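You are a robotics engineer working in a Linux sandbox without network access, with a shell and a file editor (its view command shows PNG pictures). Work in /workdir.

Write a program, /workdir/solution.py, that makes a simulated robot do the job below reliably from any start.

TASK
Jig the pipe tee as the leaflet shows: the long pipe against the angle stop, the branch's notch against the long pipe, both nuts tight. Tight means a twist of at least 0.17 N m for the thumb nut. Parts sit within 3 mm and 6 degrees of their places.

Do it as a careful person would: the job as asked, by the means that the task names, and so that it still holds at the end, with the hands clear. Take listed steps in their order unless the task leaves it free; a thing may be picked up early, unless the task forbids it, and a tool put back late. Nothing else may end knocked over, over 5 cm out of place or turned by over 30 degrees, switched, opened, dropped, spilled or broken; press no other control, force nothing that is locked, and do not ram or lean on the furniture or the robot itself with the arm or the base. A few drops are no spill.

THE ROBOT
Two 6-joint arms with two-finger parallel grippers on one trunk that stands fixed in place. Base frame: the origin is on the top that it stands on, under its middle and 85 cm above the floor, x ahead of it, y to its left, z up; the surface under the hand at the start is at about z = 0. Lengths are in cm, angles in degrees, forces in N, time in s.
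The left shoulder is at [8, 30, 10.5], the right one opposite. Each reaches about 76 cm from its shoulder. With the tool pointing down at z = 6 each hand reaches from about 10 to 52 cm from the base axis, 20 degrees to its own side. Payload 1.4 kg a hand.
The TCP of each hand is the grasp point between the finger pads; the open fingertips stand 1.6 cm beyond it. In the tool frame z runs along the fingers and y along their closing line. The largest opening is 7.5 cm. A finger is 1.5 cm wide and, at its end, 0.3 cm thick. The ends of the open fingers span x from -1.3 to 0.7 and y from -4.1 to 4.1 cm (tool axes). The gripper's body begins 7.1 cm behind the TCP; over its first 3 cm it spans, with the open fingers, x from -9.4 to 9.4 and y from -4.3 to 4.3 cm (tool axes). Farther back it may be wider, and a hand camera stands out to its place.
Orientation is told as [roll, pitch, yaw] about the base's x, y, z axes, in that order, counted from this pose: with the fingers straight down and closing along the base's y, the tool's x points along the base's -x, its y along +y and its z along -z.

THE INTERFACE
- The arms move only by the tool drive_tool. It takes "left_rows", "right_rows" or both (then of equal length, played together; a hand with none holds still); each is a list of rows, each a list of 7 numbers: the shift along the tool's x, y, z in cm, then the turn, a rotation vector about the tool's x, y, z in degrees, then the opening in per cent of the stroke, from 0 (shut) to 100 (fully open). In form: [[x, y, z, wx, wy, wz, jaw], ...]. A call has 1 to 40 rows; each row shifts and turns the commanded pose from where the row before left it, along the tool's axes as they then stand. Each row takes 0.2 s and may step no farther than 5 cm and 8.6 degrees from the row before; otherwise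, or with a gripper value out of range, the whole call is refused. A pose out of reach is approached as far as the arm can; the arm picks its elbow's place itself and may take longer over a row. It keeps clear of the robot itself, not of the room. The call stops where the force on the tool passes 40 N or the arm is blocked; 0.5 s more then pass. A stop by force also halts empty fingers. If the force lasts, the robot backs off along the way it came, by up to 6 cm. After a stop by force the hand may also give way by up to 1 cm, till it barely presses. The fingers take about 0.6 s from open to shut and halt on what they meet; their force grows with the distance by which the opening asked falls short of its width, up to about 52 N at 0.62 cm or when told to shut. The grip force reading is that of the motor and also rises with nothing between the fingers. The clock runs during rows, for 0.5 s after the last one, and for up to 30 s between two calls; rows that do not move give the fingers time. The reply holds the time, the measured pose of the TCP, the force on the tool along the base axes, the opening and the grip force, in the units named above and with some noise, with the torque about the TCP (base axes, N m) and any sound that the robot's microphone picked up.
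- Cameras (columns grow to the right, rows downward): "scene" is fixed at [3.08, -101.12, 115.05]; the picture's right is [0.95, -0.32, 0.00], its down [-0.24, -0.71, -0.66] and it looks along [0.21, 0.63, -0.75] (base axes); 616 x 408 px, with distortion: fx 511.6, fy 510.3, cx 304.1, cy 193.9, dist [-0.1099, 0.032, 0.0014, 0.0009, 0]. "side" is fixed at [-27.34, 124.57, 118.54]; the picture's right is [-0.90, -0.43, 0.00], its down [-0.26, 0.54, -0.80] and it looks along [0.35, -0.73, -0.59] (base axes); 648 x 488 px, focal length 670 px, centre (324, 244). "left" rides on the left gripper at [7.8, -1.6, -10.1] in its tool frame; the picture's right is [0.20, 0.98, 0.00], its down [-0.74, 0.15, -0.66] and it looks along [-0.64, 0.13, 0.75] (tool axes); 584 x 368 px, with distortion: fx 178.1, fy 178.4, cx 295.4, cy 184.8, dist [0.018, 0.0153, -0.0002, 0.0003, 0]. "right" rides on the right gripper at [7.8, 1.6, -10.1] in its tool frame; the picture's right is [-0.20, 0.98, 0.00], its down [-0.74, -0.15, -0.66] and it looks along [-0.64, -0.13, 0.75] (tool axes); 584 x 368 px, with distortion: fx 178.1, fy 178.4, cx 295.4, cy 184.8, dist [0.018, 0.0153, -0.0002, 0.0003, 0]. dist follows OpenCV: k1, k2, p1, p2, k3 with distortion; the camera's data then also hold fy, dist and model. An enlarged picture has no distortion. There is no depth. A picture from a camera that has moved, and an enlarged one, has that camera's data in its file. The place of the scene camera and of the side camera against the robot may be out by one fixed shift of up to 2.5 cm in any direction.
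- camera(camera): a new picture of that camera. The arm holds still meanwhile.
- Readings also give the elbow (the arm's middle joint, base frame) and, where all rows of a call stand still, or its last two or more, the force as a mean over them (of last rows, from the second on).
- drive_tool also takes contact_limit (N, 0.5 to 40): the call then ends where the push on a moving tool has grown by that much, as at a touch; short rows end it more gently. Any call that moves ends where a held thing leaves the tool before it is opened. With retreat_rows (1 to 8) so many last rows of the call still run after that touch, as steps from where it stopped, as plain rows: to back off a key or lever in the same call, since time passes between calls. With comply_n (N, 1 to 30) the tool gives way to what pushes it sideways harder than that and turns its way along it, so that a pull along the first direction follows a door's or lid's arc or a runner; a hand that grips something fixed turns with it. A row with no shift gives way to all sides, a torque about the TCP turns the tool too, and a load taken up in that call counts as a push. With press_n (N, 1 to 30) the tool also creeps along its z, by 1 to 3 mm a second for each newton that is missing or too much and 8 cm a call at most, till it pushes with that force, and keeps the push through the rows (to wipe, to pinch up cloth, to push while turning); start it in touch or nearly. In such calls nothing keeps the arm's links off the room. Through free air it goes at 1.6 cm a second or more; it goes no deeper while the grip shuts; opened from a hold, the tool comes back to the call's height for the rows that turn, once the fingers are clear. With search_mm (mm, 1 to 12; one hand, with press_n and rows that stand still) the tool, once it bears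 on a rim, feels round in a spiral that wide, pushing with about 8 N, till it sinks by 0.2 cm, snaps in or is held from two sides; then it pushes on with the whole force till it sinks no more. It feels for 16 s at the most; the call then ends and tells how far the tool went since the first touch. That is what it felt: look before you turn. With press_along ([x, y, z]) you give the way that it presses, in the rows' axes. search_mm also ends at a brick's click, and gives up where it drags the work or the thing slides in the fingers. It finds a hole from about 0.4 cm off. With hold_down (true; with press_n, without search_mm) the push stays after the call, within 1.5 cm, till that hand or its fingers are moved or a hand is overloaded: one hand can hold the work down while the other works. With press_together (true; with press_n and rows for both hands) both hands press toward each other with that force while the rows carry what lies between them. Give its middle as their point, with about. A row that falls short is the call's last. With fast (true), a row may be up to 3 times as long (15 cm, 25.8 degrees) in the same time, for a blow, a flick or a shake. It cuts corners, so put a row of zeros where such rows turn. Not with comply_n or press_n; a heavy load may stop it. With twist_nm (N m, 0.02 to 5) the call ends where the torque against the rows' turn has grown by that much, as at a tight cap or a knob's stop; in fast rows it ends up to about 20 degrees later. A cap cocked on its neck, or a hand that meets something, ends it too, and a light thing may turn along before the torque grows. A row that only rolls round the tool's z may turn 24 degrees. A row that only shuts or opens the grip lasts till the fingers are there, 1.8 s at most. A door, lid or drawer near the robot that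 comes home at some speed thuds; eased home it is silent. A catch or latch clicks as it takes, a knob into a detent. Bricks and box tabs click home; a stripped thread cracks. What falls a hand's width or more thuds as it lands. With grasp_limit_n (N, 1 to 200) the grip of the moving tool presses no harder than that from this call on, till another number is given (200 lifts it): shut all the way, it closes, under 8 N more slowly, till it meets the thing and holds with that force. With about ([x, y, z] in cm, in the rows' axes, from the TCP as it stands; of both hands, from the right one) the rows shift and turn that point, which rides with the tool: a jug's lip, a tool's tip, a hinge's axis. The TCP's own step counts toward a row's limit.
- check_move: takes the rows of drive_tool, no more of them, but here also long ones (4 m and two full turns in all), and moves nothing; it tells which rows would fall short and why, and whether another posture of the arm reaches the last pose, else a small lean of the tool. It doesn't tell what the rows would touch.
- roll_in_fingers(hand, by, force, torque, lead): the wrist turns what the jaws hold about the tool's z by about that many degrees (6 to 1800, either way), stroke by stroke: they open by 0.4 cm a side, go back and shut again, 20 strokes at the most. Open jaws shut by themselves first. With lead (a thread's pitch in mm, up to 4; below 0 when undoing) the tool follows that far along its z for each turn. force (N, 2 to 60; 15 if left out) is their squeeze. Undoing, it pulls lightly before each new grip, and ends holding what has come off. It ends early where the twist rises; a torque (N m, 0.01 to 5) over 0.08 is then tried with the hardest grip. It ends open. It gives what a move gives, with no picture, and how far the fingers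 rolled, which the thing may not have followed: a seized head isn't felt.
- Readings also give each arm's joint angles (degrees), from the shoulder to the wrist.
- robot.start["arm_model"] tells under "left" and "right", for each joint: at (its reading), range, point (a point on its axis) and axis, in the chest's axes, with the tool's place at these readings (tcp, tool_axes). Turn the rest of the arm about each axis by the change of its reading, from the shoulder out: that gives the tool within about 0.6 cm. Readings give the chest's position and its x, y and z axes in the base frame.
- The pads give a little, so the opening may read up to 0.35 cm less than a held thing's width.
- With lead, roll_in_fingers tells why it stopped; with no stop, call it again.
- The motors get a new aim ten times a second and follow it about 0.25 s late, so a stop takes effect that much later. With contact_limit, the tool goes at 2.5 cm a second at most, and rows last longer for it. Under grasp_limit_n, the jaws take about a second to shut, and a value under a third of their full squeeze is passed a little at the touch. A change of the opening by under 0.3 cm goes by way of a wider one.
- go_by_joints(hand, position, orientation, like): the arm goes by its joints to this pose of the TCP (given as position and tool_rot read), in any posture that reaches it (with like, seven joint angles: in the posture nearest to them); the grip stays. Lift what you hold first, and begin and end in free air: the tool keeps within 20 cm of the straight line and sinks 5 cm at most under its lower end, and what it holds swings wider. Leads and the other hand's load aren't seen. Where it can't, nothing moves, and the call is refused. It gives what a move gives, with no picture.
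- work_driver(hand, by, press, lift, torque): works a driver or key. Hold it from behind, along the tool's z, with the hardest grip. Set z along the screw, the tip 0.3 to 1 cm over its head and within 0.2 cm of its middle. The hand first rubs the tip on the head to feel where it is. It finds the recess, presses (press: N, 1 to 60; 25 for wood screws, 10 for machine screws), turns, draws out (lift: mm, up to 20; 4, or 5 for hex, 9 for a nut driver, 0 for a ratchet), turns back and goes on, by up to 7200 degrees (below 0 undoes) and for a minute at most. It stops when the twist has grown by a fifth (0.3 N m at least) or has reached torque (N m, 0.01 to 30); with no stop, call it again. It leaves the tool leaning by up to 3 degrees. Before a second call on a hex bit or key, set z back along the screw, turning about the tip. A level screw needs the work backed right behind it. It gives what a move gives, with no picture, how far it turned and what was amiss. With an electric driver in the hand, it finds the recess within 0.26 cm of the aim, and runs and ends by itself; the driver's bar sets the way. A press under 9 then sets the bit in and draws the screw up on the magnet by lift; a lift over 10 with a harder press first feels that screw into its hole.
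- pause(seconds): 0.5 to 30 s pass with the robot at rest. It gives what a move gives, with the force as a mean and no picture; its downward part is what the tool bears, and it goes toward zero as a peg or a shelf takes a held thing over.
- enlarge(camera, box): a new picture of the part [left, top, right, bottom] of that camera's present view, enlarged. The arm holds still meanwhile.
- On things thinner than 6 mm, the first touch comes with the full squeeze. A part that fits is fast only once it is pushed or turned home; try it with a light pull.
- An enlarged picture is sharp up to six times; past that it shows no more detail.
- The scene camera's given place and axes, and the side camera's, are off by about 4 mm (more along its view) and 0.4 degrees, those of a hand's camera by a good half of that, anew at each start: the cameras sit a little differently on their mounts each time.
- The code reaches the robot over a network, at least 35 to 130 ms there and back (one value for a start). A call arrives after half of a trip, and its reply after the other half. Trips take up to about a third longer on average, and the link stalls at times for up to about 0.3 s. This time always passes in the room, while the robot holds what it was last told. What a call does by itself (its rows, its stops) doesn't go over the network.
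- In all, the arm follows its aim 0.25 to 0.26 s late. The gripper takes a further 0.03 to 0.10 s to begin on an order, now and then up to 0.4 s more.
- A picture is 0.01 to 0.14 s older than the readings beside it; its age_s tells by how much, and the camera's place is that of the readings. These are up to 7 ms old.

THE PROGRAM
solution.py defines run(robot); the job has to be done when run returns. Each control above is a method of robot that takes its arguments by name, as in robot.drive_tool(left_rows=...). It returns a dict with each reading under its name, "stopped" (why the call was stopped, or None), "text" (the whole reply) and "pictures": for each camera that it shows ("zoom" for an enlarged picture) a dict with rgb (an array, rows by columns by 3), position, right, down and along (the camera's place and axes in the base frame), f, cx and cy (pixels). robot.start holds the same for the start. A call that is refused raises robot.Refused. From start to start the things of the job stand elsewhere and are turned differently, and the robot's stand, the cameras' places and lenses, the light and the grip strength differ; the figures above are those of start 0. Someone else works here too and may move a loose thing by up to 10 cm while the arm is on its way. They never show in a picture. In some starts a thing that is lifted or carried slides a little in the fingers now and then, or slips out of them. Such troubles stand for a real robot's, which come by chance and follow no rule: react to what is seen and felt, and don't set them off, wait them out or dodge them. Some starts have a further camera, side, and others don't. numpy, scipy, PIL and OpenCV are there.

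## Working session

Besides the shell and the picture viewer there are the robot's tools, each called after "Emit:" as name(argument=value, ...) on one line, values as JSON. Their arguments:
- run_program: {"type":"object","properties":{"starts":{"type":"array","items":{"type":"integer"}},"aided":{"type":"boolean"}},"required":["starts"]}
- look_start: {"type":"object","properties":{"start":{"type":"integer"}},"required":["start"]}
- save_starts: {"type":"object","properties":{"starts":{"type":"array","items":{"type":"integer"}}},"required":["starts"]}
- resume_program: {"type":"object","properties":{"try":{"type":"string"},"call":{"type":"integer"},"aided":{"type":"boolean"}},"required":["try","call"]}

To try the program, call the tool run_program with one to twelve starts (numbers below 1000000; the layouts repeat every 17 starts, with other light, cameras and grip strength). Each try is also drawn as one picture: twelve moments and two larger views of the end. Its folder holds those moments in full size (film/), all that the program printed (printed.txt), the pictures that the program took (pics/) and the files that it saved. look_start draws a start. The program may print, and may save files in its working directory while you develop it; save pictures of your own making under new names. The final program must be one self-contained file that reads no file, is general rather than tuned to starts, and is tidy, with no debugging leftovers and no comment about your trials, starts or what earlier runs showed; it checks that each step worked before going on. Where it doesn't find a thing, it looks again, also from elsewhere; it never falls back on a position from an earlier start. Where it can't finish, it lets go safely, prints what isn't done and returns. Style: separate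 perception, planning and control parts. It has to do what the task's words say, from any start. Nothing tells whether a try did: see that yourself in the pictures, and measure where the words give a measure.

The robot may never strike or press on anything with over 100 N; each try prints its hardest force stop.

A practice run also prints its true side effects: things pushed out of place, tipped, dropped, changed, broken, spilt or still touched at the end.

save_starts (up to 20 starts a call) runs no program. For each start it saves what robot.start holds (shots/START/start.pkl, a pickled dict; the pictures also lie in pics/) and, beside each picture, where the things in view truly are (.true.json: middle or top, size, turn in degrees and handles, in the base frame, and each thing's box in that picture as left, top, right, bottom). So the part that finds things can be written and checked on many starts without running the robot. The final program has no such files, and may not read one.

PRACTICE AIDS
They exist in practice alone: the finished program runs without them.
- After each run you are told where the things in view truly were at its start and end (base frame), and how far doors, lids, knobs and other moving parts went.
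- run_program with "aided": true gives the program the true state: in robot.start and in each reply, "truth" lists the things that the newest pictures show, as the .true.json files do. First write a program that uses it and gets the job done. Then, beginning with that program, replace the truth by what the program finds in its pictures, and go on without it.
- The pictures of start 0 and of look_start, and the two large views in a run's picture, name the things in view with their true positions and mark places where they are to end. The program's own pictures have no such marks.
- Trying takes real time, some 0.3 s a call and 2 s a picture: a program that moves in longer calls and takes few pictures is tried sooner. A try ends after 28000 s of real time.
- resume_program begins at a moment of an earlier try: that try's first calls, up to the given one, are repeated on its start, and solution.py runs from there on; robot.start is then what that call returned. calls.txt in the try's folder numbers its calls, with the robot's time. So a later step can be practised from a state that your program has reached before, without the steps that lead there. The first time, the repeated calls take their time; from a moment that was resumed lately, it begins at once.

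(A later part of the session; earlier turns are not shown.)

```bash
cd /workdir; cat src/b_shapes.py src/c_parts.py
```

```text
# ============================================================================
# Models of the parts and of the gripper
# ============================================================================

class Solid:
    """A convex body, kept as its corners and its face planes."""

    def __init__(self, corners, planes=None):
        self.corners = np.asarray(corners, float)
        if planes is None:
            planes = np.unique(ConvexHull(self.corners).equations.round(5), axis=0)
        self.planes = planes
        self.middle = (self.corners.min(0) + self.corners.max(0)) / 2
        self.radius = np.linalg.norm(self.corners - self.middle, axis=1).max()

    def at(self, pose):
        normals = self.planes[:, :3] @ pose[:3, :3].T
        return Solid(apply(pose, self.corners), np.c_[normals, self.planes[:, 3] - normals @ pose[:3, 3]])

    def distance(self, points):
        """A lower bound on each point's distance; negative inside."""
        return (points @ self.planes[:, :3].T + self.planes[:, 3]).max(-1)

    def blocks(self, eye, points, margin=-0.03):
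        """Whether the body, grown by margin, cuts the line from the eye to each point."""
        start = self.planes[:, :3] @ eye + self.planes[:, 3] - margin
        slope = (points - eye) @ self.planes[:, :3].T
        crossing = -start / np.where(np.abs(slope) < 1e-9, 1e-9, slope)
        enter = np.where(slope <= -1e-9, crossing, 0).max(1)
        leave = np.where(slope > -1e-9, crossing, 1).min(1)
        return np.maximum(enter, 0) < np.minimum(leave, 1)


def box(xs, ys, zs):
    return Solid(list(itertools.product(xs, ys, zs)))


def ring(radius, z, x=0.0, y=0.0, count=20):
    angles = (np.arange(count) + 0.5) * 2 * np.pi / count
    return np.c_[x + radius * np.cos(angles), y + radius * np.sin(angles), np.full(count, float(z))]


def drum(radius, z0, z1, x=0.0, y=0.0):
    return Solid(np.r_[ring(radius, z0, x, y), ring(radius, z1, x, y)])


class Shape:
    """What a thing looks like: convex solids, sharp edges, and round rods whose outline depends on the view."""

    def __init__(self, spacing=0.2):
        self.spacing = spacing
        self.chamfer = 0.0
        self.solids, self.painted, self.rods = [], [], []
        self.points, self.tangents, self.outward = np.zeros((3, 0, 3))

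    def add_solid(self, solid, painted=True):
        self.solids.append(solid)
        if painted:
            self.painted.append(solid)

    def add_samples(self, points, tangents, outward=0.0):
        self.points = np.r_[self.points, points]
        self.tangents = np.r_[self.tangents, unit(np.broadcast_to(tangents, points.shape))]
        self.outward = np.r_[self.outward, np.broadcast_to(outward, points.shape)]

    def add_edge(self, a, b, outward=0.0, spacing=None):
        a, b = np.array(a, float), np.array(b, float)
        count = max(1, round(np.linalg.norm(b - a) / (spacing or self.spacing)))
        self.add_samples(a + np.outer((np.arange(count) + 0.5) / count, b - a), b - a, outward)

    def add_circle(self, radius, z, x=0.0, y=0.0, dark_inside=False):
        points = ring(radius, z, x, y, max(16, round(2 * np.pi * radius / self.spacing)))
        radial = unit(points - [x, y, z])
        self.add_samples(points, np.cross(Z, radial), -radial if dark_inside else 0.0)

    def add_prism(self, outline, pieces, half, axis):
        """An outline of (u, z) corners, drawn out to both sides along axis; pieces lists its convex parts."""
        across = Y if axis[0] else X
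        corners = np.array([u * across + z * Z for u, z in outline])
        for a, b in zip(corners, np.roll(corners, -1, 0)):
            self.add_edge(a - half * axis, a + half * axis)
            for side in (-half, half):
                self.add_edge(a + side * axis, b + side * axis)
        for piece in pieces:
            ends = np.array([u * across + z * Z for u, z in piece])
            self.add_solid(Solid(np.r_[ends - half * axis, ends + half * axis]))

    def add_rod(self, radius, z0, z1, x=0.0, y=0.0, painted=True):
        self.add_solid(drum(radius, z0, z1, x, y), painted)
        self.rods.append((np.array([x, y, z0]), np.array([x, y, z1]), radius))

    def samples(self, eye):
        """Edge points, tangents and outward directions, with the rods' outlines as seen from the eye."""
        points, tangents = [self.points], [self.tangents]
        if self.chamfer:
            # Seen from low down, the near rim of a chamfered hole hides the chamfer's lower edge.
            sight = eye - self.points
            hidden = (self.points[:, 2] < 0) & (-np.sum(sight * self.outward, 1) > sight[:, 2])
            points = [self.points + hidden[:, None] * self.chamfer * (Z - self.outward)]
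        for a, b, radius in self.rods:
            axis = unit(b - a)
            toward = (eye - a) - ((eye - a) @ axis) * axis
            ratio = radius / max(np.linalg.norm(toward), 1e-6)
            count = max(1, round(np.linalg.norm(b - a) / self.spacing))
            line = a + np.outer((np.arange(count) + 0.5) / count, b - a)
            for side in (-1, 1) if ratio < 1 else ():
                offset = ratio * unit(toward) + side * np.sqrt(1 - ratio ** 2) * np.cross(axis, unit(toward))
                points.append(line + radius * offset)
                tangents.append(np.tile(axis, (count, 1)))
        points = np.concatenate(points)
        outward = np.zeros_like(points)
        outward[:len(self.outward)] = self.outward
        return points, np.concatenate(tangents), outward


PITCH = 5.0           # of the plate's holes
PLATE_HEIGHT = 3.0    # of its top above the table
STUD_HEIGHT = 7.5     # above the plate
PIPE_RADIUS = 1.685
PIPE_HEIGHT = 1.2 + PIPE_RADIUS * np.sqrt(2)  # of a pipe's axis above the foot of its vee block
STUDS = ((2.5, -7.5), (7.5, -7.5))


def plate_shape():
    """The fixture plate, from the middle of its top; the studs stand towards +x and -y."""
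    shape = Shape(0.3)
    shape.chamfer = 0.08
    for x, y in itertools.product(PITCH * (np.arange(4) - 1.5), PITCH * (np.arange(6) - 2.5)):
        if (x, y) not in STUDS:
            shape.add_circle(0.81, -shape.chamfer, x, y, dark_inside=True)
    for side in (-1, 1):
        shape.add_edge([side * 10, -15, 0], [side * 10, 15, 0], side * X, 0.5)
        shape.add_edge([-10, side * 15, 0], [10, side * 15, 0], side * Y, 0.5)
    for x, y in STUDS:
        shape.add_solid(drum(0.45, 0, STUD_HEIGHT, x, y), painted=False)
    return shape


def vee_shape():
    """A vee block, from the middle of its underside, long along x."""
    shape = Shape()
    shape.add_prism([(-3.7, 0), (3.7, 0), (3.7, 3), (1.8, 3), (0, 1.2), (-1.8, 3), (-3.7, 3)],
                    [[(0, 0), (side * 3.7, 0), (side * 3.7, 3), (side * 1.8, 3), (0, 1.2)] for side in (-1, 1)], 1.4, Y)
    for x in (-2.5, 2.5):
        shape.add_solid(drum(0.78, -1.2, 0, x), painted=False)
    return shape


def stop_shape():
    """The angle stop, from the underside between its holes, long along x, its wall towards -y."""
    shape = Shape()
    shape.add_prism([(1.7, 0), (1.7, 1.2), (-1.7, 1.2), (-1.7, 4.6), (-2.5, 4.6), (-2.5, 0)],
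                    [[(1.7, 0), (1.7, 1.2), (-2.5, 1.2), (-2.5, 0)], [(-1.7, 0), (-1.7, 4.6), (-2.5, 4.6), (-2.5, 0)]],
                    3.7, X)
    for x in (-2.5, 2.5):
        shape.add_circle(0.83, 1.2, x)
    return shape


def pin_shape():
    """A locking pin, from its tip."""
    shape = Shape(0.12)
    shape.add_rod(0.93, 2.7, 5.58)
    shape.add_circle(0.87, 5.6)
    shape.add_circle(0.93, 2.7)
    shape.add_rod(1.1, 2.4, 2.7, painted=False)
    shape.add_circle(1.1, 2.7)
    shape.add_rod(0.78, 0.0, 2.4, painted=False)
    return shape


def nut_shape():
    """A thumb nut, from the underside of its collar."""
    shape = Shape(0.12)
    shape.add_rod(1.23, 0.5, 1.58)
    shape.add_rod(0.75, 0.0, 0.5)
    for radius, z in ((1.19, 1.6), (0.46, 1.6), (1.23, 0.5), (0.46, 0.0)):
        shape.add_circle(radius, z)
    return shape


def clamp_shape():
    """The bridge clamp, from the middle of its top, long along x, with two teeth below."""
    shape = Shape()
    bar = [(-3.7, 0), (3.7, 0), (3.7, -1), (-3.7, -1)]
    shape.add_prism(bar, [bar], 1.1, Y)
    for side in (-1, 1):
        tooth = [(side * 0.6, -1), (side * 1.65, -2.07), (side * 2.0, -1)]
        shape.add_prism(tooth, [tooth], 1.1, Y)
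        shape.add_circle(0.48, 0, side * 2.5)
    return shape


def pipe_shape(length, notched):
    """A pipe, from its middle, along z. A notch is at +z, with its two tongues towards +x and -x."""
    shape = Shape(0.3)
    end = length / 2
    shape.add_rod(PIPE_RADIUS, -end, end - notched * (PIPE_RADIUS - TONGUE_GAP))
    shape.add_circle(PIPE_RADIUS, -end)
    if notched:
        rim = ring(PIPE_RADIUS, end, count=48)
        rim[:, 2] -= np.maximum(np.abs(rim[:, 1]) - TONGUE_GAP, 0)
        shape.add_samples(rim, np.roll(rim, -1, 0) - np.roll(rim, 1, 0))
        shape.add_solid(Solid(np.r_[rim[::2], ring(PIPE_RADIUS, end - PIPE_RADIUS, count=24)]))
    else:
        shape.add_circle(PIPE_RADIUS, end)
    return shape


TONGUE_GAP = 0.7  # from the tips of the branch's notch to the axis of the pipe that it fits

FINGER_END = 1.6
FINGER_SECTIONS = (  # z, x from, x to, thickness
    (FINGER_END, -0.5, 0.5, 0.3), (-0.6, -2.0, 0.75, 0.65), (-4.2, -5.2, 1.3, 2.3), (-6.0, -9.4, 1.5, 2.7))
GRIPPER_BODY = (box((-9.4, 2.0), (-4.4, 4.4), (-8.5, -6.0)), drum(3.3, -24.0, -8.5, -4.4))


def finger_solids(opening):
    """The two fingers in the tool's frame."""
    solids = []
    for side in (-1, 1):
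        cuts = [[(x, side * (opening / 2 + y), z) for x in (x0, x1) for y in (0, thickness)]
                for z, x0, x1, thickness in FINGER_SECTIONS]
        solids += [Solid(a + b) for a, b in zip(cuts, cuts[1:])]
    return solids
```

```bash
cd /workdir; cat src/d_vision.py; cat dev/lib.py; cat dev/ex1.py
```

```text
# ============================================================================
# Perception
# ============================================================================

def ramp(values, low, high):
    return np.clip((values - low) / (high - low), 0, 1)


class View:
    """A picture without distortion, with its camera's pose and the bodies that may hide things in it."""

    def __init__(self, picture, pose=None, hiders=()):
        self.focal = np.array([picture["f"], picture.get("fy", picture["f"])], float)
        self.centre = np.array([picture["cx"], picture["cy"]], float) - 0.5
        self.pose = self.told_pose(picture) if pose is None else pose
        self.hiders = list(hiders)
        rgb = np.ascontiguousarray(picture["rgb"], np.uint8)
        if np.any(picture.get("dist", 0)):
            matrix = np.array([[self.focal[0], 0, self.centre[0]], [0, self.focal[1], self.centre[1]], [0, 0, 1]])
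            maps = cv2.initUndistortRectifyMap(matrix, np.array(picture["dist"], float), None, matrix,
                                               rgb.shape[1::-1], cv2.CV_32FC1)
            rgb = cv2.remap(rgb, *maps, cv2.INTER_CUBIC, borderMode=cv2.BORDER_REPLICATE)
        self.rgb = rgb.astype(np.float32) / 255
        self.size = np.array(rgb.shape[1::-1])
        self.smooth = cv2.GaussianBlur(self.rgb, (0, 0), 0.7)
        self.maps = {}

    @staticmethod
    def told_pose(picture):
        axes = np.c_[picture["right"], picture["down"], picture["along"]]
        return frame(Rotation.from_matrix(axes).as_matrix(), picture["position"])

    @property
    def eye(self):
        return self.pose[:3, 3]

    def project(self, points):
        local = apply(inverse(self.pose), points)
        depth = local[..., 2]
        return local[..., :2] / np.maximum(depth, 0.05)[..., None] * self.focal + self.centre, depth

    def rays(self, pixels):
        flat = (np.asarray(pixels, float) - self.centre) / self.focal
        return np.concatenate([flat, np.ones_like(flat[..., :1])], -1) @ self.pose[:3, :3].T

    def on_level(self, pixels, z):
        rays = self.rays(pixels)
        return self.eye + rays * ((z - self.eye[2]) / np.minimum(rays[..., 2:], -1e-3))

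    def in_sight(self, points, border=3, hiders=()):
        pixels, depth = self.project(points)
        seen = (depth > 2) & np.all((pixels > border) & (pixels < self.size - 1 - border), -1)
        for solid in [*self.hiders, *hiders]:
            if seen.any():
                seen[seen] = ~solid.blocks(self.eye, points[seen], 0.08)
        return seen

    @staticmethod
    def read(image, pixels):
        pixels = np.asarray(pixels, np.float32)
        flat = pixels.reshape(-1, pixels.shape[-2], 2)
        values = cv2.remap(image, flat[..., 0], flat[..., 1], cv2.INTER_LINEAR, borderMode=cv2.BORDER_REPLICATE)
        return values.reshape(pixels.shape[:-1] + image.shape[2:])

    def colour(self, name):
        """How much each pixel looks like the named colour, from 0 to 1."""
        if name not in self.maps:
            self.maps[name] = colour_map(self.smooth, name)
        return self.maps[name]


COLOURS = {  # hue (degrees) and its tolerance, least saturation, least brightness
    "blue": (216, 24, 0.42, 0.10),
    "orange": (18, 12, 0.58, 0.16),
    "red": (358, 14, 0.48, 0.16),
    "yellow": (52, 15, 0.52, 0.22),
    "brass": (42, 16, 0.50, 0.10),
    "wood": (35, 18, 0.20, 0.20),
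}


def colour_map(rgb, name):
    hue, saturation, value = cv2.split(cv2.cvtColor(rgb, cv2.COLOR_RGB2HSV))
    if name == "bright":
        return np.log(value + 0.06)
    if name == "steel":
        return (1 - colour_map(rgb, "wood")) * ramp(value, 0.08, 0.2)
    middle, tolerance, least_saturation, least_value = COLOURS[name]
    if name == "yellow":  # overexposed yellow paint turns pale and greenish
        saturation = saturation + 0.45 * ramp(value, 0.9, 0.98) * ramp(hue, 48, 54) * ramp(saturation, 0.06, 0.14)
    off = np.abs((hue - middle + 180) % 360 - 180)
    return (ramp(off, tolerance + 3, tolerance - 3) * ramp(saturation, least_saturation - 0.08, least_saturation + 0.08)
            * ramp(value, least_value * 0.6, least_value * 1.4)).astype(np.float32)


class Fit:
    """The outcome of an edge fit: the pose, its information matrix, and the share of edges that were found."""

    def __init__(self, pose, information, support, count):
        self.pose, self.information, self.support, self.count = pose, information, support, count


def edge_evidence(view, shape, pose, colour, reach, pivot, hiders=()):
    """For each visible edge point: how a twist about the pivot moves it across the edge (pixels),
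    where there are edges in the picture within reach (cm), and how likely each is."""
    eye = apply(inverse(pose), view.eye)
    points, tangents, outward = shape.samples(eye)
    keep = view.in_sight(apply(pose, points), hiders=hiders)
    for solid in shape.solids:
        keep[keep] = ~solid.blocks(eye, points[keep])
    keep &= np.linalg.norm(np.cross(tangents, unit(points - eye)), axis=1) > 0.15
    points, tangents, outward = points[keep], tangents[keep], outward[keep]
    if len(points) < 4:
        return None
    across = unit(np.cross(tangents, points - eye))
    outside = np.sign(np.sum(outward * across, 1))
    if shape.painted:
        covered = [np.any([solid.blocks(eye, eye + 3 * (points + side * 0.09 * across - eye), 0.0)
                           for solid in shape.painted], 0) for side in (-1, 1)]
        outside = covered[0].astype(float) - covered[1]

    world = apply(pose, points)
    pixels, depth = view.project(world)
    along = unit(view.project(apply(pose, points + 0.01 * tangents))[0] - pixels)
    normal = np.c_[-along[:, 1], along[:, 0]]
    normal *= np.sign(np.sum((view.project(apply(pose, points + 0.01 * across))[0] - pixels) * normal, 1))[:, None]
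    scale = view.focal[0] / depth
    pull = np.c_[normal * view.focal, -np.sum(normal * (pixels - view.centre), 1)] / depth[:, None]
    pull = pull @ view.pose[:3, :3].T
    jacobian = np.c_[pull, np.cross(world - pivot, pull)]

    half = int(np.clip(np.ceil(reach * np.percentile(scale, 80)), 3, 45)) + 2
    steps = np.arange(-half, half + 1)
    spread = np.clip(0.05 * scale, 0.7, 2.0)[:, None] * along
    lines = pixels[:, None] + steps[:, None] * normal[:, None]
    lines = np.stack([lines - spread[:, None], lines, lines + spread[:, None]])
    profile = view.read(view.smooth, lines).mean(0)
    change = np.gradient(profile, axis=1)
    slope = np.linalg.norm(change, axis=2)
    if colour == "bright":
        slope *= change.sum(2) * outside[:, None] <= 0
    contrast = slope / (np.linalg.norm(profile, axis=2) * 0.025 + 0.012)
    likely = contrast ** 2 / (contrast ** 2 + 1.5)
    if colour:
        tint = np.pad(view.read(view.colour(colour), lines).mean(0), ((0, 0), (2, 2)), "edge")
        drop = (tint[:, :-4] - tint[:, 4:]) * outside[:, None]
        likely *= np.where(outside[:, None] != 0, 0.12 + 0.88 * ramp(drop, 0.0, 0.5), 0.6)
    before, here, after = slope[:, :-2], slope[:, 1:-1], slope[:, 2:]
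    peak = (here > before) & (here >= after) & np.all((lines[1] > 0) & (lines[1] < view.size - 1), -1)[:, 1:-1]
    offsets = steps[1:-1] + 0.5 * (before - after) / np.minimum(before - 2 * here + after, -1e-9) * peak
    likely = likely[:, 1:-1] * peak * (np.abs(steps[1:-1]) <= np.maximum(reach * scale, 3)[:, None] + 1)
    best = np.argsort(-likely, 1)[:, :5]
    expected = np.where(outside != 0, 1.0, 0.6) if colour else np.ones(len(points))
    return jacobian, np.take_along_axis(offsets, best, 1), np.take_along_axis(likely, best, 1), scale, expected


def prior_information(sigmas, axes=None):
    """Information matrix of a twist, from standard deviations in cm and degrees along the given axes."""
    axes = np.kron(np.eye(2), np.eye(3) if axes is None else axes[:3, :3])
    return axes @ np.diag((np.array(sigmas, float) * [1, 1, 1, DEG, DEG, DEG]) ** -2.0) @ axes.T


def fit_shape(views, shape, pose, colour, prior, reaches=(0.8, 0.3, 0.12), pivot=None, hiders=(), mean=None):
    """Fit a shape's pose to the edges in the views. The prior holds for a twist about the pivot from the mean pose."""
    mean = pose if mean is None else mean
    handle = frame(None, pose[:3, 3] if pivot is None else pivot)
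    grip = inverse(pose) @ handle
    result = Fit(pose, np.zeros((6, 6)), 0.0, 0)
    for reach in reaches:
        handle = pose @ grip
        found = [edge_evidence(view, shape, pose, colour, reach, handle[:3, 3], hiders) for view in views]
        found = [item for item in found if item]
        if not found:
            return result
        jacobian, offsets, likely, scale, expected = (np.concatenate(column) for column in zip(*found))
        strayed = difference(handle, mean @ grip)
        noise = np.hypot(0.6, 0.02 * scale)
        twist = np.zeros(6)
        for width in np.geomspace(reach * 0.6, reach * 0.2, 8):
            sigma = np.maximum(width * scale, noise * 1.2)
            miss = offsets - (jacobian @ twist)[:, None]
            share = likely * np.exp(-0.5 * (miss / sigma[:, None]) ** 2)
            share /= share.sum(1, keepdims=True) + 0.15
            weight = share.sum(1) / np.maximum(sigma * 0.6, noise) ** 2 / 4
            aim = np.sum(share * offsets, 1) / np.maximum(share.sum(1), 1e-9)
            information = jacobian.T @ (jacobian * weight[:, None])
            twist = np.linalg.solve(information + prior, jacobian.T @ (weight * aim) - prior @ strayed)
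        pose = nudge(handle, twist) @ inverse(grip)
        miss = (offsets - (jacobian @ twist)[:, None]) / (noise * 1.6)[:, None]
        support = np.max(likely * np.exp(-0.5 * miss ** 2), 1).sum() / expected.sum()
        result = Fit(pose, information, support, len(scale))
    return result
import sys,glob,pickle,json,time
sys.path[:0]=['/workdir/dev']
_src=''.join(open(f).read() for f in sorted(glob.glob('/workdir/src/[a-z]_*.py')))
open('/workdir/dev/_all.py','w').write(_src)
from _all import *
np.set_printoptions(precision=2,suppress=True,linewidth=170)
def draw(view,items,sc=1.5,solids=(),img=None):
    im=cv2.resize((view.rgb[...,::-1]*255).astype(np.uint8),None,fx=sc,fy=sc,interpolation=cv2.INTER_CUBIC) if img is None else img
    for it in items:
        shape,pose=it[:2];col=it[2] if len(it)>2 else (0,255,0)
        eye=apply(inverse(pose),view.eye);p=shape.samples(eye)[0];k=view.in_sight(apply(pose,p))
        for s in shape.solids: k[k]=~s.blocks(eye,p[k])
        for u in view.project(apply(pose,p[k]))[0]: cv2.circle(im,tuple(np.round(((u+.5)*sc-.5)*16).astype(int)),14,col,-1,cv2.LINE_AA,4)
    for s in solids:
        u,d=view.project(s.corners)
        if d.min()>.5: cv2.polylines(im,[cv2.convexHull(np.round(((u+.5)*sc-.5)*16).astype(np.int32))],True,(255,0,255),1,cv2.LINE_AA,4)
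    return im
def mont(ims,cols,out='/workdir/dev/a.png'):
    H=max(i.shape[0] for i in ims);W=max(i.shape[1] for i in ims);t=[]
    for i in ims: c=np.zeros((H,W,3),np.uint8);c[:i.shape[0],:i.shape[1]]=i;t.append(c)
    while len(t)%cols:t.append(t[0]*0)
    cv2.imwrite(out,np.vstack([np.hstack(t[i:i+cols]) for i in range(0,len(t),cols)]))
def loadpic(path):
    d=json.load(open(path[:-4]+'.json'));d['rgb']=cv2.imread(path)[...,::-1].copy();return d
import sys; sys.path[:0]=['/workdir/dev','/workdir/src']
from a_geometry import *
import pickle,time
np.set_printoptions(precision=2,suppress=True,linewidth=170)
class Ex:
    def __init__(s,robot):
        s.r=robot; st=s.last=robot.start; s.log=[('start',{},st)]; s.jaw={'left':100,'right':100}
        s.K={h:Kinematics(st['arm_model'][h],np.array(st['chest position'])) for h in HANDS}
    def call(s,name,tag='',**k):
        r=getattr(s.r,name)(**k)
        if 'left_position' in r: s.last=r
        s.log.append((name,k,r,s.last,tag)); return r
    def P(s,h): return reading_pose(s.last,h)
    def q(s,h): return s.K[h].joints(s.last,h)
    def rows(s,h,poses):
        out=[]
        for a,b in zip(poses,poses[1:]):
            d=inverse(a)@b; out.append([float(v) for v in np.r_[d[:3,3],rotvec(d)/DEG,s.jaw[h]]])
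        return out
    def play(s,h,rows,**k):
        for i in range(0,len(rows),40): r=s.call('drive_tool',**{h+'_rows':rows[i:i+40]},**k)
        return r
    def joint(s,h,P,fast=True):
        K=s.K[h];q1,m=K.solve(P)
        if m<1: print('skip',h,P[:3,3],m); return False
        q0=s.q(h);f=2.0 if fast else 1
        for n in range(1,200):
            ps=[K.forward(q0+(q1-q0)*t) for t in np.linspace(0,1,n+1)];g=np.array([gap(a,b) for a,b in zip(ps,ps[1:])]).max(0)
            if g[0]<4.5*min(f,1.3) and g[1]<8.3*f: break
        t=s.last['time_s'];r=s.play(h,s.rows(h,ps),**({'fast':True} if fast else {}));d=difference(s.P(h),P)
        print(h,'joint n',n,'dt',round(r['time_s']-t,1),P[:3,3],'err',d[:3],d[3:]/DEG,r['stopped'] or '');return True
    def line(s,h,P,step=1.5,**k):
        A=s.P(h);d=difference(P,A);n=int(max(1,np.ceil(max(np.linalg.norm(d[:3])/step,np.linalg.norm(d[3:])/DEG/8))))
        t=s.last['time_s'];r=s.play(h,s.rows(h,[nudge(A,d*i/n) for i in range(n+1)]),**k);d=difference(s.P(h),P)
        print(h,'line dt',round(r['time_s']-t,1),P[:3,3],'err',d[:3],d[3:]/DEG,'F',r[h+'_contact_force'],'o',r[h+'_opening'],r['stopped'] or '');return r
    def grip(s,h,cm,**k):
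        s.jaw[h]=cm/7.5*100;t=s.last['time_s'];r=s.call('drive_tool',**{h+'_rows':[[0,0,0,0,0,0,s.jaw[h]]]},**k)
        print(h,'grip',cm,'dt',round(r['time_s']-t,1),r[h+'_opening'],r[h+'_gripper_force'],r['stopped'] or '')
    def tp(s,h,p,tilt,roll,side=0):
        K=s.K[h];az=np.arctan2(p[1]-K.base[1],p[0]-K.base[0])
        return frame(rot(Z*az)@rot(Y*-tilt*DEG)@rot(X*side*DEG)@rot(Z*roll*DEG)@TOOL_DOWN,p)
    def zoom(s,cam,pt,rad,tag=''):
        c=s.log[0][2]['pictures'][cam];T=frame(np.c_[c['right'],c['down'],c['along']],c['position'])
        if cam in HANDS: T=s.P(cam)@inverse(reading_pose(s.log[0][2],cam))@T
        d=apply(inverse(T),pt);k=c.get('dist',[0])[0];n=d[:2]/d[2];u,v=n*(1+k*(n@n))*c['f']+[c['cx'],c['cy']];H,W=c['rgb'].shape[:2]
        r=c['f']*rad/d[2];b=[int(np.clip(u-r*W/H,0,W-20)),int(np.clip(v-r,0,H-20)),int(np.clip(u+r*W/H,20,W)),int(np.clip(v+r,20,H))]
        try: return s.call('enlarge',tag,camera=cam,box=b)
        except s.r.Refused as x: print(x)
    def save(s,f='log.pkl'): pickle.dump(s.log,open(f,'wb'))
```

```bash
cd /workdir; cat dev/calib2.py dev/calib3.py; cat dev/summ2.py; python dev/summ2.py | head -150; nproc; free -g
```

```text
from lib import *
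PS=plate_shape()
def collect(run,y0):
    log=pickle.load(open(run+'/log.pkl','rb'));st=log[0][2];out={h:[] for h in HANDS};PL=frame(None,[32.5,y0,3.0]);last=st
    KK={h:Kinematics(st['arm_model'][h],np.array(st['chest position'])) for h in HANDS};E0={h:np.zeros(6) for h in HANDS};prev={h:KK[h].zero for h in HANDS};dirs={}
    for i,l in enumerate(log):
        r=l[2]
        if 'left_position' in r and i:
            for h in HANDS:
                q=KK[h].joints(r,h);dq=q-KK[h].joints(last,h);dirs[h]=np.where(abs(dq)>.005,np.sign(dq),dirs.get(h,0))
            last=r
        if l[0] not in('camera','enlarge') or l[1]['camera'] not in HANDS: continue
        h=l[1]['camera'];c=list(r['pictures'].values())[0];P=reading_pose(last,h)
        if abs(P[1,3]-y0)>16: continue
        v=View(c);M=inverse(P)@v.pose;v.hiders=[s.at(P) for s in [*finger_solids(last[h+'_opening']),GRIPPER_BODY[0]]]
        Pf=frame(None,P[:3,3]);best=None
        for rv in [E0[h]]+[np.r_[0,0,0,a,b,0]*DEG for a in(0,-3,3,-6,6) for b in(0,-3,3,-6,6)]:
            f=fit_shape([v],PS,nudge(Pf,rv)@inverse(Pf)@PL,'bright',prior_information((.8,.8,.8,4,4,4)),(1.5,1.,.6,.3,.15,.1),pivot=P[:3,3])
            if best is None or f.support>best.support: best=f
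            if best.support>.75: break
        f=best
        if f.support<.6 or f.count<120: print(' miss',i,h,round(f.support,2),f.count);continue
        E0[h]=difference(f.pose@inverse(PL)@Pf,Pf);Pt=PL@inverse(f.pose)@P
        out[h].append((KK[h].joints(last,h),P,M,Pt,f.information,dirs[h],f.support))
    return KK,out
if __name__=='__main__':
    D={}
    for run,y0 in(('runs/005_start14',6),('runs/007_start2',1),('runs/007_start6',-4),('runs/007_start8',-9)):
        D[run]=collect(run,y0)
        for h in HANDS:
            if D[run][1][h]:
                d=np.array([difference(o[3],o[1]) for o in D[run][1][h]]);print(run,h,len(d),'mean',d[:,:3].mean(0),d[:,3:].mean(0)/DEG,'sd',d[:,:3].std(0),d[:,3:].std(0)/DEG,'supp',np.mean([o[6] for o in D[run][1][h]]).round(2))
    pickle.dump(D,open('dev/cal2.pkl','wb'))
from lib import *
D=pickle.load(open('dev/cal2.pkl','rb'))
def torque(K,q):
    L=K.links(q);p=K.points;cs=[(1,apply(L[1],(p[1]+p[2])/2),1.2),(2,apply(L[2],(p[2]+p[3])/2),1.),(3,apply(L[3],K.wrist),.5),(5,apply(L[5]@K.tool,[-3.5,0,-9]),.9)]
    return np.array([sum(m*.0981*np.cross(c-apply(L[i],p[i]),-Z)@(L[i][:3,:3]@K.axes[i]) for k,c,m in cs if k>=i) for i in range(6)])
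for name,use in(('off+mount',(0,0,0)),('+sag',(1,0,0)),('+sag+base',(1,0,1)),('+sag+lash+base',(1,1,1))):
  print(name)
  for run,(KK,out) in D.items():
    for h in HANDS:
        O=out[h];K=KK[h]
        if len(O)<6: continue
        tq=[torque(K,o[0]) for o in O]
        sig=np.r_[np.full(6,3*DEG),[.22]*3,[.25*DEG]*3,np.full(6,.5*DEG*use[0]+1e-7),np.full(6,.3*DEG*use[1]+1e-7),np.array([.5,.5,.5,.3*DEG,.3*DEG,.3*DEG])*use[2]+1e-7]
        def err(x):
            x=x*sig;return np.array([difference(nudge(frame(None,K.base),x[24:])@frame(None,-K.base)@K.forward(o[0]+x[:6]+x[12:18]*t+x[18:24]*o[5])@inverse(K.forward(o[0]))@o[1]@nudge(np.eye(4),x[6:12]),o[3]) for o,t in zip(O,tq)])
        W=[np.linalg.cholesky(np.linalg.inv(np.linalg.inv(o[4])+np.diag(np.r_[[.03]*3,[.08*DEG]*3]**2))).T for o in O]
        s=least_squares(lambda x:np.r_[np.concatenate([w@e for w,e in zip(W,err(x))]),x],np.zeros(30));e=err(s.x);x=s.x*sig
        print(' ',run[-7:],h[0],'rms',e[:,:3].std(0)*10,e[:,3:].std(0)/DEG,'off',(x[:6]/DEG).round(1),'mnt',x[6:9].round(1),'sag',(x[13:17]/DEG).round(1) if use[0] else '',(x[18:24]/DEG).round(1) if use[1] else '',x[24:27].round(1) if use[2] else '')
import json,glob,pickle
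for s in range(17):
    th={}
    for c in ('scene','side','left','right'):
        for o in json.load(open(f'shots/{s}/pics/000_{c}.true.json'))['things']:
            key=(o['name'],str(o.get('centre',o.get('top'))))
            th[key]=o
    st=pickle.load(open(f'shots/{s}/start.pkl','rb'))
    print('start',s, 'L',st['left_position'],st['left_tool_rot'],'R',st['right_position'],st['right_tool_rot'], 'sh',st['arm_model']['left']['point'][1],st['arm_model']['right']['point'][1],st['chest position'])
    d={}
    for k,o in sorted(th.items()):
        if o['name'] in('steel base plate','hollow metal block'): continue
        c=o.get('centre')
        if c is None or 'yaw' not in o: d.setdefault(o['name'],[]).append(str({a:b for a,b in o.items() if a not in('name','box')})); continue
        d.setdefault(o['name'],[]).append(f"({c[0]},{c[1]},{c[2]}|{o['yaw']:.0f}"+(f" t{o['tilt']}" if o['tilt'] not in (0,90) else '')+")")
    print('    '+'; '.join(k.split()[0]+k.split()[-1][:2]+' '+''.join(v) for k,v in d.items()))
start 0 L [39.86, 29.73, 12.86] [-0.3, -0.2, 0.3] R [39.88, -29.79, 13.09] [0.2, -0.3, -0.3] sh [8.0, 29.99, 0.0] [8.0, -29.99, 0.0] [-0.01, -0.0, 10.49]
    anglest (22.6,26.0,4.4|-90); bridgecl (19.9,-47.8,2.6|-66); fixturepl (32.5,-9.0,5.3|-90); lockingpi (19.1,8.2,2.8|-180)(38.7,9.2,2.8|-23); longpi (33.4,-38.0,3.3|-98); notchedpi (37.9,-48.2,3.3|-98); pipebo (32.7,-43.0,1.2|-98); thumbnu (21.3,18.8,2.9|-147)(26.1,18.5,2.9|-171); toolingbo (32.5,21.5,1.1|-90); veebl (29.0,26.0,3.0|-90)(41.0,26.0,3.0|-90)(41.5,33.7,2.1|-176)
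start 1 L [21.62, 62.39, 13.59] [3.7, -3.9, -1.3] R [39.94, -29.77, 13.11] [0.3, -0.3, 0.5] sh [7.04, 31.71, -0.01] [8.0, -29.99, 0.01] [-0.01, 0.01, 10.5]
    anglest (21.8,45.2,4.4|104); axisbu {'centre': [3.5, 76.2, 6.0], 'handles': [[3.5, 76.2, 6.4]], 'moves': 'slides', 'axis': [0.0, 0.0, -1.0], 'now': -0.0, 'shut_open': [0.0, 0.4]}; bridgecl (31.4,-36.1,1.0|8); emergencykn {'centre': [9.0, 68.4, 8.2], 'handles': [[9.0, 68.4, 8.6]], 'moves': 'slides', 'axis': [0.0, 0.0, -1.0], 'now': 0.0, 'shut_open': [0.0, 0.7]}; gasno (51.3,-47.8,2.7|-30); lockingpi (19.3,24.2,2.8|-166)(36.4,24.0,2.8|154); longpi (28.2,-19.9,3.3|-78); notchedpi (36.0,-28.0,3.3|-78); pipebo (29.3,-24.9,1.2|-78); thumbnu (23.9,33.4,2.9|-79)(31.6,36.9,2.9|-150); toolingbo (32.1,41.1,1.1|-79); veebl (27.8,44.9,3.0|-79)(33.7,46.0,3.0|-79)(39.6,47.2,3.0|-79)
start 2 L [39.97, 29.73, 11.45] [-0.3, -0.5, 0.2] R [39.81, -29.78, 13.08] [0.2, -0.1, -0.4] sh [8.0, 29.99, 0.0] [8.0, -29.99, 0.0] [-0.01, 0.02, 10.49]
    anglest (21.2,34.3,4.4|-90); bridgecl (32.3,-41.5,1.8|-39 t25); gasno (51.3,-52.8,2.7|-30); lockingpi (24.0,42.8,2.8|177)(35.3,40.7,2.8|10); longpi (27.2,-25.0,3.3|-80); notchedpi (34.6,-33.4,3.3|-80); pipebo (28.1,-30.0,1.2|-80); steelst (28.0,-54.0,0.3|-87); thumbnu (20.2,21.1,2.9|-73)(36.9,25.7,2.9|166); toolingbo (31.1,29.7,1.1|-90); veebl (27.6,34.3,3.0|-90)(33.6,34.2,3.0|-90)(39.6,34.2,3.0|-90)
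start 3 L [39.87, 29.7, 13.17] [-0.3, -0.2, 0.3] R [39.87, -29.76, 13.09] [0.3, -0.3, -0.3] sh [8.0, 29.99, 0.0] [8.0, -29.99, 0.0] [0.0, 0.01, 10.52]
    anglest (20.6,28.0,4.4|-107); bridgecl (19.3,-47.7,2.6|-77); fixturepl (32.5,-9.0,5.3|-90); lockingpi (29.5,14.4,3.2|-107)(35.2,12.7,3.2|-107); longpi (32.0,-37.3,3.3|-97); notchedpi (36.7,-47.4,3.3|-97); pipebo (31.4,-42.3,1.2|-97); thumbnu (17.5,21.4,2.9|20)(23.9,13.9,2.9|66); toolingbo (28.8,20.9,1.1|-107); veebl (26.8,26.2,3.0|-107)(32.5,24.5,3.0|-107)(38.3,22.7,3.0|-107)
start 4 L [39.79, 29.75, 13.18] [-0.2, -0.1, 0.3] R [39.83, -29.78, 13.11] [0.3, -0.2, -0.3] sh [8.0, 29.99, 0.0] [8.0, -29.99, 0.0] [-0.01, 0.01, 10.49]
    anglest (20.2,30.7,4.4|-99); bridgecl (18.0,-46.8,1.8|-32 t25); fixturepl (32.5,-9.0,5.3|-90); lockingpi (19.3,0.6,2.8|-29)(39.2,10.3,2.8|-164); longpi (31.7,-38.3,3.3|-93); notchedpi (37.1,-48.1,3.3|-93); pipebo (31.4,-43.4,1.2|-93); thumbnu (18.2,22.4,2.9|135)(32.1,22.0,2.9|156); toolingbo (29.2,24.7,1.1|-99); veebl (26.5,29.7,3.0|-99)(30.9,9.6,2.1|8)(38.3,27.8,3.0|-99)
start 5 L [6.97, 57.06, 13.18] [0.2, 0.3, 0.3] R [39.92, -29.77, 13.12] [0.4, -0.3, 0.0] sh [6.4, 31.96, 0.0] [8.0, -29.99, 0.0] [0.0, 0.0, 10.51]
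    anglest (19.9,54.4,4.4|-86); bridgecl (19.9,-9.1,1.8|-144 t25); emergencykn {'centre': [9.0, 83.4, 8.2], 'handles': [[9.0, 83.4, 8.6]], 'moves': 'slides', 'axis': [0.0, 0.0, -1.0], 'now': 0.0, 'shut_open': [0.0, 0.7]}; gasno (51.3,-32.8,2.7|-30); lockingpi (19.3,34.2,2.8|65)(21.8,61.1,2.8|-178); longpi (33.8,-3.1,3.3|-93); notchedpi (39.3,-12.9,3.3|-93); pipebo (33.6,-8.2,1.2|-93); steelst (27.5,-50.0,0.3|-95)(28.0,-34.0,0.3|-87); thumbnu (19.9,44.5,2.9|-169)(26.1,47.2,2.9|73); veebl (26.3,54.9,3.0|-86)(32.4,63.8,2.1|4)(38.3,55.7,3.0|-86)
start 6 L [39.65, 29.71, 13.66] [-0.3, 0.3, 0.2] R [39.79, -29.78, 12.97] [0.2, 0.5, -0.3] sh [8.0, 29.99, 0.0] [8.0, -29.99, 0.0] [-0.01, 0.01, 10.51]
    anglest (22.6,31.0,4.4|-90); bridgecl (19.4,-45.2,1.8|-124 t25); fixturepl (32.5,-4.0,5.3|-90); lockingpi (36.8,38.2,2.8|179)(41.0,20.5,3.2|-90); longpi (26.2,-30.3,3.3|-94); notchedpi (31.5,-40.1,3.3|-94); pipebo (25.9,-35.3,1.2|-94); thumbnu (29.8,19.0,2.9|23)(32.6,24.0,2.9|69); toolingbo (32.5,26.5,1.1|-90); veebl (27.5,42.3,1.4|176)(35.0,31.0,3.0|-90)(41.0,31.0,3.0|-90)
start 7 L [15.88, 53.96, 13.33] [0.5, 0.3, 0.3] R [39.76, -29.71, 12.99] [0.3, 0.4, -0.2] sh [7.03, 31.71, 0.0] [8.0, -29.99, 0.0] [0.0, -0.0, 10.5]
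    anglest (17.2,48.9,4.4|-89); bridgecl (26.3,-32.5,1.3|75 t8); emergencykn {'centre': [9.0, 73.4, 8.2], 'handles': [[9.0, 73.4, 8.6]], 'moves': 'slides', 'axis': [0.0, 0.0, -1.0], 'now': 0.0, 'shut_open': [0.0, 0.7]}; gasno (51.3,-42.8,2.7|-30); lockingpi (18.0,18.4,2.8|-57)(39.7,29.4,2.8|61); longpi (32.8,-15.0,3.3|-89); notchedpi (39.0,-24.3,3.3|-89); pipebo (33.0,-20.1,1.2|-89); steelst (28.0,-44.0,0.3|-87); thumbnu (19.3,39.0,2.9|-172)(23.8,38.5,2.9|-89); toolingbo (27.2,44.6,1.1|-89); veebl (23.6,49.0,3.0|-89)(29.6,49.1,3.0|-89)(35.6,49.3,3.0|-89)
start 8 L [39.88, 29.74, 13.41] [-0.3, -0.1, 0.2] R [39.76, -29.73, 13.21] [0.3, 0.0, -0.3] sh [8.0, 29.99, 0.0] [8.0, -29.99, 0.0] [-0.01, -0.0, 10.49]
    anglest (22.6,26.0,4.4|-90); bridgecl (20.7,-42.8,1.8|36 t25); fixturepl (32.5,-9.0,5.3|-90); lockingpi (19.3,9.3,2.8|-154)(34.3,10.2,2.8|8); longpi (34.0,-33.7,3.3|-88); notchedpi (40.2,-43.0,3.3|-88); pipebo (34.2,-38.8,1.2|-88); thumbnu (23.1,17.4,2.9|-139)(31.0,18.1,2.9|-158); toolingbo (32.5,21.5,1.1|-90); veebl (27.2,33.6,2.1|-177)(35.0,26.0,3.0|-90)(37.7,36.4,1.4|172)
start 9 L [19.76, 52.17, 12.15] [0.3, 0.4, 0.2] R [39.82, -29.79, 13.09] [0.3, -0.2, -0.3] sh [7.28, 31.54, 0.0] [8.0, -29.99, 0.0] [0.02, 0.0, 10.49]
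    anglest (18.1,33.2,4.4|-84); axisbu {'centre': [3.5, 71.2, 6.0], 'handles': [[3.5, 71.2, 6.4]], 'moves': 'slides', 'axis': [0.0, 0.0, -1.0], 'now': -0.0, 'shut_open': [0.0, 0.4]}; bridgecl (20.2,-32.5,1.8|19 t25); emergencykn {'centre': [9.0, 63.4, 8.2], 'handles': [[9.0, 63.4, 8.6]], 'moves': 'slides', 'axis': [0.0, 0.0, -1.0], 'now': 0.0, 'shut_open': [0.0, 0.7]}; gasno (51.3,-52.8,2.7|-30); lockingpi (29.6,43.0,2.8|-62)(31.4,24.1,3.2|-154); longpi (34.7,-26.3,3.3|-100); notchedpi (38.9,-36.6,3.3|-100); pipebo (33.9,-31.3,1.2|-100); thumbnu (19.6,22.8,2.9|-84)(26.6,24.2,2.9|50); toolingbo (28.4,29.7,1.1|-84); veebl (19.3,42.7,2.1|-180)(36.4,35.0,3.0|-84)(39.3,43.9,2.1|-2)
start 10 L [8.6, 64.2, 12.71] [0.4, 0.4, 0.2] R [39.92, -29.79, 13.11] [0.3, -0.3, -0.2] sh [6.41, 31.96, 0.0] [8.0, -29.99, 0.0] [-0.01, -0.01, 10.51]
    anglest (21.4,67.4,4.4|-72); bridgecl (18.6,-10.0,1.8|101 t25); gasno (51.3,-22.8,2.7|-30); lockingpi (30.6,54.0,2.8|118)(38.7,48.8,2.8|-178); longpi (23.9,5.8,3.3|-79); notchedpi (31.5,-2.4,3.3|-79); steelst (27.5,-40.0,0.3|-95)(28.0,-24.0,0.3|-87); thumbnu (25.0,57.5,2.9|-72)(34.4,64.2,2.9|-43); torchtr {'centre': [43.9, -53.5, 5.3], 'handles': [[43.9, -53.5, 5.7]], 'moves': 'slides', 'axis': [0.0, 0.0, -1.0], 'now': -0.0, 'shut_open': [0.0, 0.3]}; veebl (27.5,69.3,3.0|-72)(33.2,71.2,3.0|-72)(38.9,73.0,3.0|-72); weldingto (54.9,-43.3,2.7|-30)
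start 11 L [39.9, 29.75, 13.17] [-0.2, -0.3, 0.3] R [39.79, -29.73, 13.12] [0.3, 0.0, -0.2] sh [8.0, 29.99, 0.0] [8.0, -29.99, 0.0] [0.02, -0.0, 10.5]
    anglest (19.0,26.4,4.4|-82); bridgecl (39.4,-27.4,1.0|21); fixturepl (32.5,-9.0,5.3|-90); lockingpi (22.7,11.5,2.8|23)(32.8,17.9,3.2|-82); longpi (33.3,-34.7,3.3|-89); notchedpi (39.3,-44.2,3.3|-89); pipebo (33.4,-39.8,1.2|-89); thumbnu (22.0,20.2,2.9|87)(27.8,20.2,2.9|-34); toolingbo (29.4,23.4,1.1|-82); veebl (25.3,27.4,3.0|-82)(31.3,28.2,3.0|-82)(37.2,29.1,3.0|-82)
start 12 L [39.94, 29.77, 11.58] [-0.3, -0.3, 0.2] R [39.94, -29.74, 13.1] [0.3, -0.4, -0.1] sh [8.0, 29.99, 0.0] [8.0, -29.99, 0.0] [0.01, 0.0, 10.5]
    anglest (18.6,25.9,4.4|77); bridgecl (32.8,-26.5,1.1|-17); fixturepl (32.5,-9.0,5.3|-90); lockingpi (25.8,11.3,2.8|76)(36.3,9.5,2.8|-87); longpi (30.3,-34.7,3.3|-106); notchedpi (33.4,-45.4,3.3|-106); pipebo (28.9,-39.6,1.2|-106); thumbnu (18.0,18.7,2.9|89)(25.3,17.5,2.9|13); toolingbo (27.2,22.6,1.1|-94); veebl (20.9,10.1,2.1|158)(30.0,26.9,3.0|-94)(36.0,26.5,3.0|-94)
start 13 L [39.6, 29.75, 13.3] [-0.3, 0.3, 0.3] R [39.69, -29.75, 13.16] [0.2, 0.2, -0.5] sh [8.0, 29.99, 0.0] [8.0, -29.99, 0.0] [0.0, 0.01, 10.5]
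    anglest (22.6,36.0,4.4|-90); bridgecl (23.8,-41.6,1.0|-160); gasno (51.3,-52.8,2.7|-30); lockingpi (28.3,18.5,2.8|-94)(32.7,20.5,2.8|154); longpi (33.0,-24.0,3.3|-89); notchedpi (39.2,-33.3,3.3|-89); pipebo (33.2,-29.0,1.2|-89); steelst (28.0,-54.0,0.3|-87); thumbnu (28.0,26.9,2.9|115)(33.2,28.9,2.9|-127); toolingbo (32.5,31.5,1.1|-90); veebl (29.0,36.0,3.0|-90)(34.2,43.6,2.1|4)(35.0,36.0,3.0|-90)
start 14 L [39.78, 29.72, 13.2] [-0.2, 0.0, 0.2] R [39.86, -29.75, 13.13] [0.2, -0.2, -0.2] sh [8.0, 29.99, 0.0] [8.0, -29.99, 0.0] [-0.0, 0.01, 10.49]
    anglest (22.6,41.0,4.4|-90); bridgecl (30.9,-35.2,1.0|180); fixturepl (32.5,6.0,5.3|-90); gasno (51.3,-47.8,2.7|-30); lockingpi (18.4,30.6,2.8|-57)(34.6,24.2,2.8|-68); longpi (29.2,-19.0,3.3|-90); notchedpi (35.1,-28.5,3.3|-90); pipebo (29.2,-24.1,1.2|-90); steelst (28.0,-49.0,0.3|-87); thumbnu (23.0,30.5,2.9|-90)(27.3,28.9,2.9|-41); toolingbo (32.5,36.5,1.1|-90); veebl (29.0,41.0,3.0|-90)(35.0,41.0,3.0|-90)(41.0,41.0,3.0|-90)
start 15 L [39.86, 29.75, 13.05] [-0.2, -0.2, 0.3] R [40.0, -29.77, 13.05] [0.3, -0.5, -0.2] sh [8.0, 29.99, 0.0] [8.0, -29.99, 0.0] [0.0, -0.02, 10.51]
    anglest (17.9,28.4,4.4|-89); bridgecl (22.1,-51.7,1.3|-143 t7); fixturepl (32.5,-9.0,5.3|-90); lockingpi (26.1,9.7,2.8|14)(33.5,9.0,2.8|-164); longpi (33.6,-34.7,3.3|-91); notchedpi (39.3,-44.3,3.3|-91); pipebo (33.5,-39.8,1.2|-91); thumbnu (17.9,21.5,2.9|57)(24.0,21.1,2.9|-118); toolingbo (27.8,24.1,1.1|-89); veebl (24.3,28.5,3.0|-89)(30.3,28.6,3.0|-89)(36.3,28.7,3.0|-89)
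start 16 L [39.86, 29.73, 13.16] [-0.3, -0.2, 0.2] R [39.9, -29.77, 13.11] [0.2, -0.3, -0.3] sh [8.0, 29.99, 0.0] [8.0, -29.99, 0.0] [-0.01, -0.01, 10.5]
    anglest (22.6,76.0,4.4|-90); bridgecl (11.6,2.6,1.0|98); fixturepl (32.5,41.0,5.3|-90); lockingpi (25.4,60.1,2.8|84)(35.0,65.5,3.2|-90); longpi (23.3,16.3,3.3|-76); notchedpi (31.2,8.4,3.3|-76); steelst (27.5,-30.0,0.3|-95); thumbnu (23.0,65.5,2.9|-90)(29.0,65.5,2.9|-90); torchtr {'centre': [43.9, -43.5, 5.3], 'handles': [[43.9, -43.5, 5.7]], 'moves': 'slides', 'axis': [0.0, 0.0, -1.0], 'now': -0.0, 'shut_open': [0.0, 0.3]}; veebl (29.0,76.0,3.0|-90)(31.1,83.9,2.1|168)(35.0,76.0,3.0|-90); weldingto (54.9,-33.3,2.7|-30)
2
               total        used        free      shared  buff/cache   available
Mem:               3           0           3           0           0           3
Swap:              0           0           0
```

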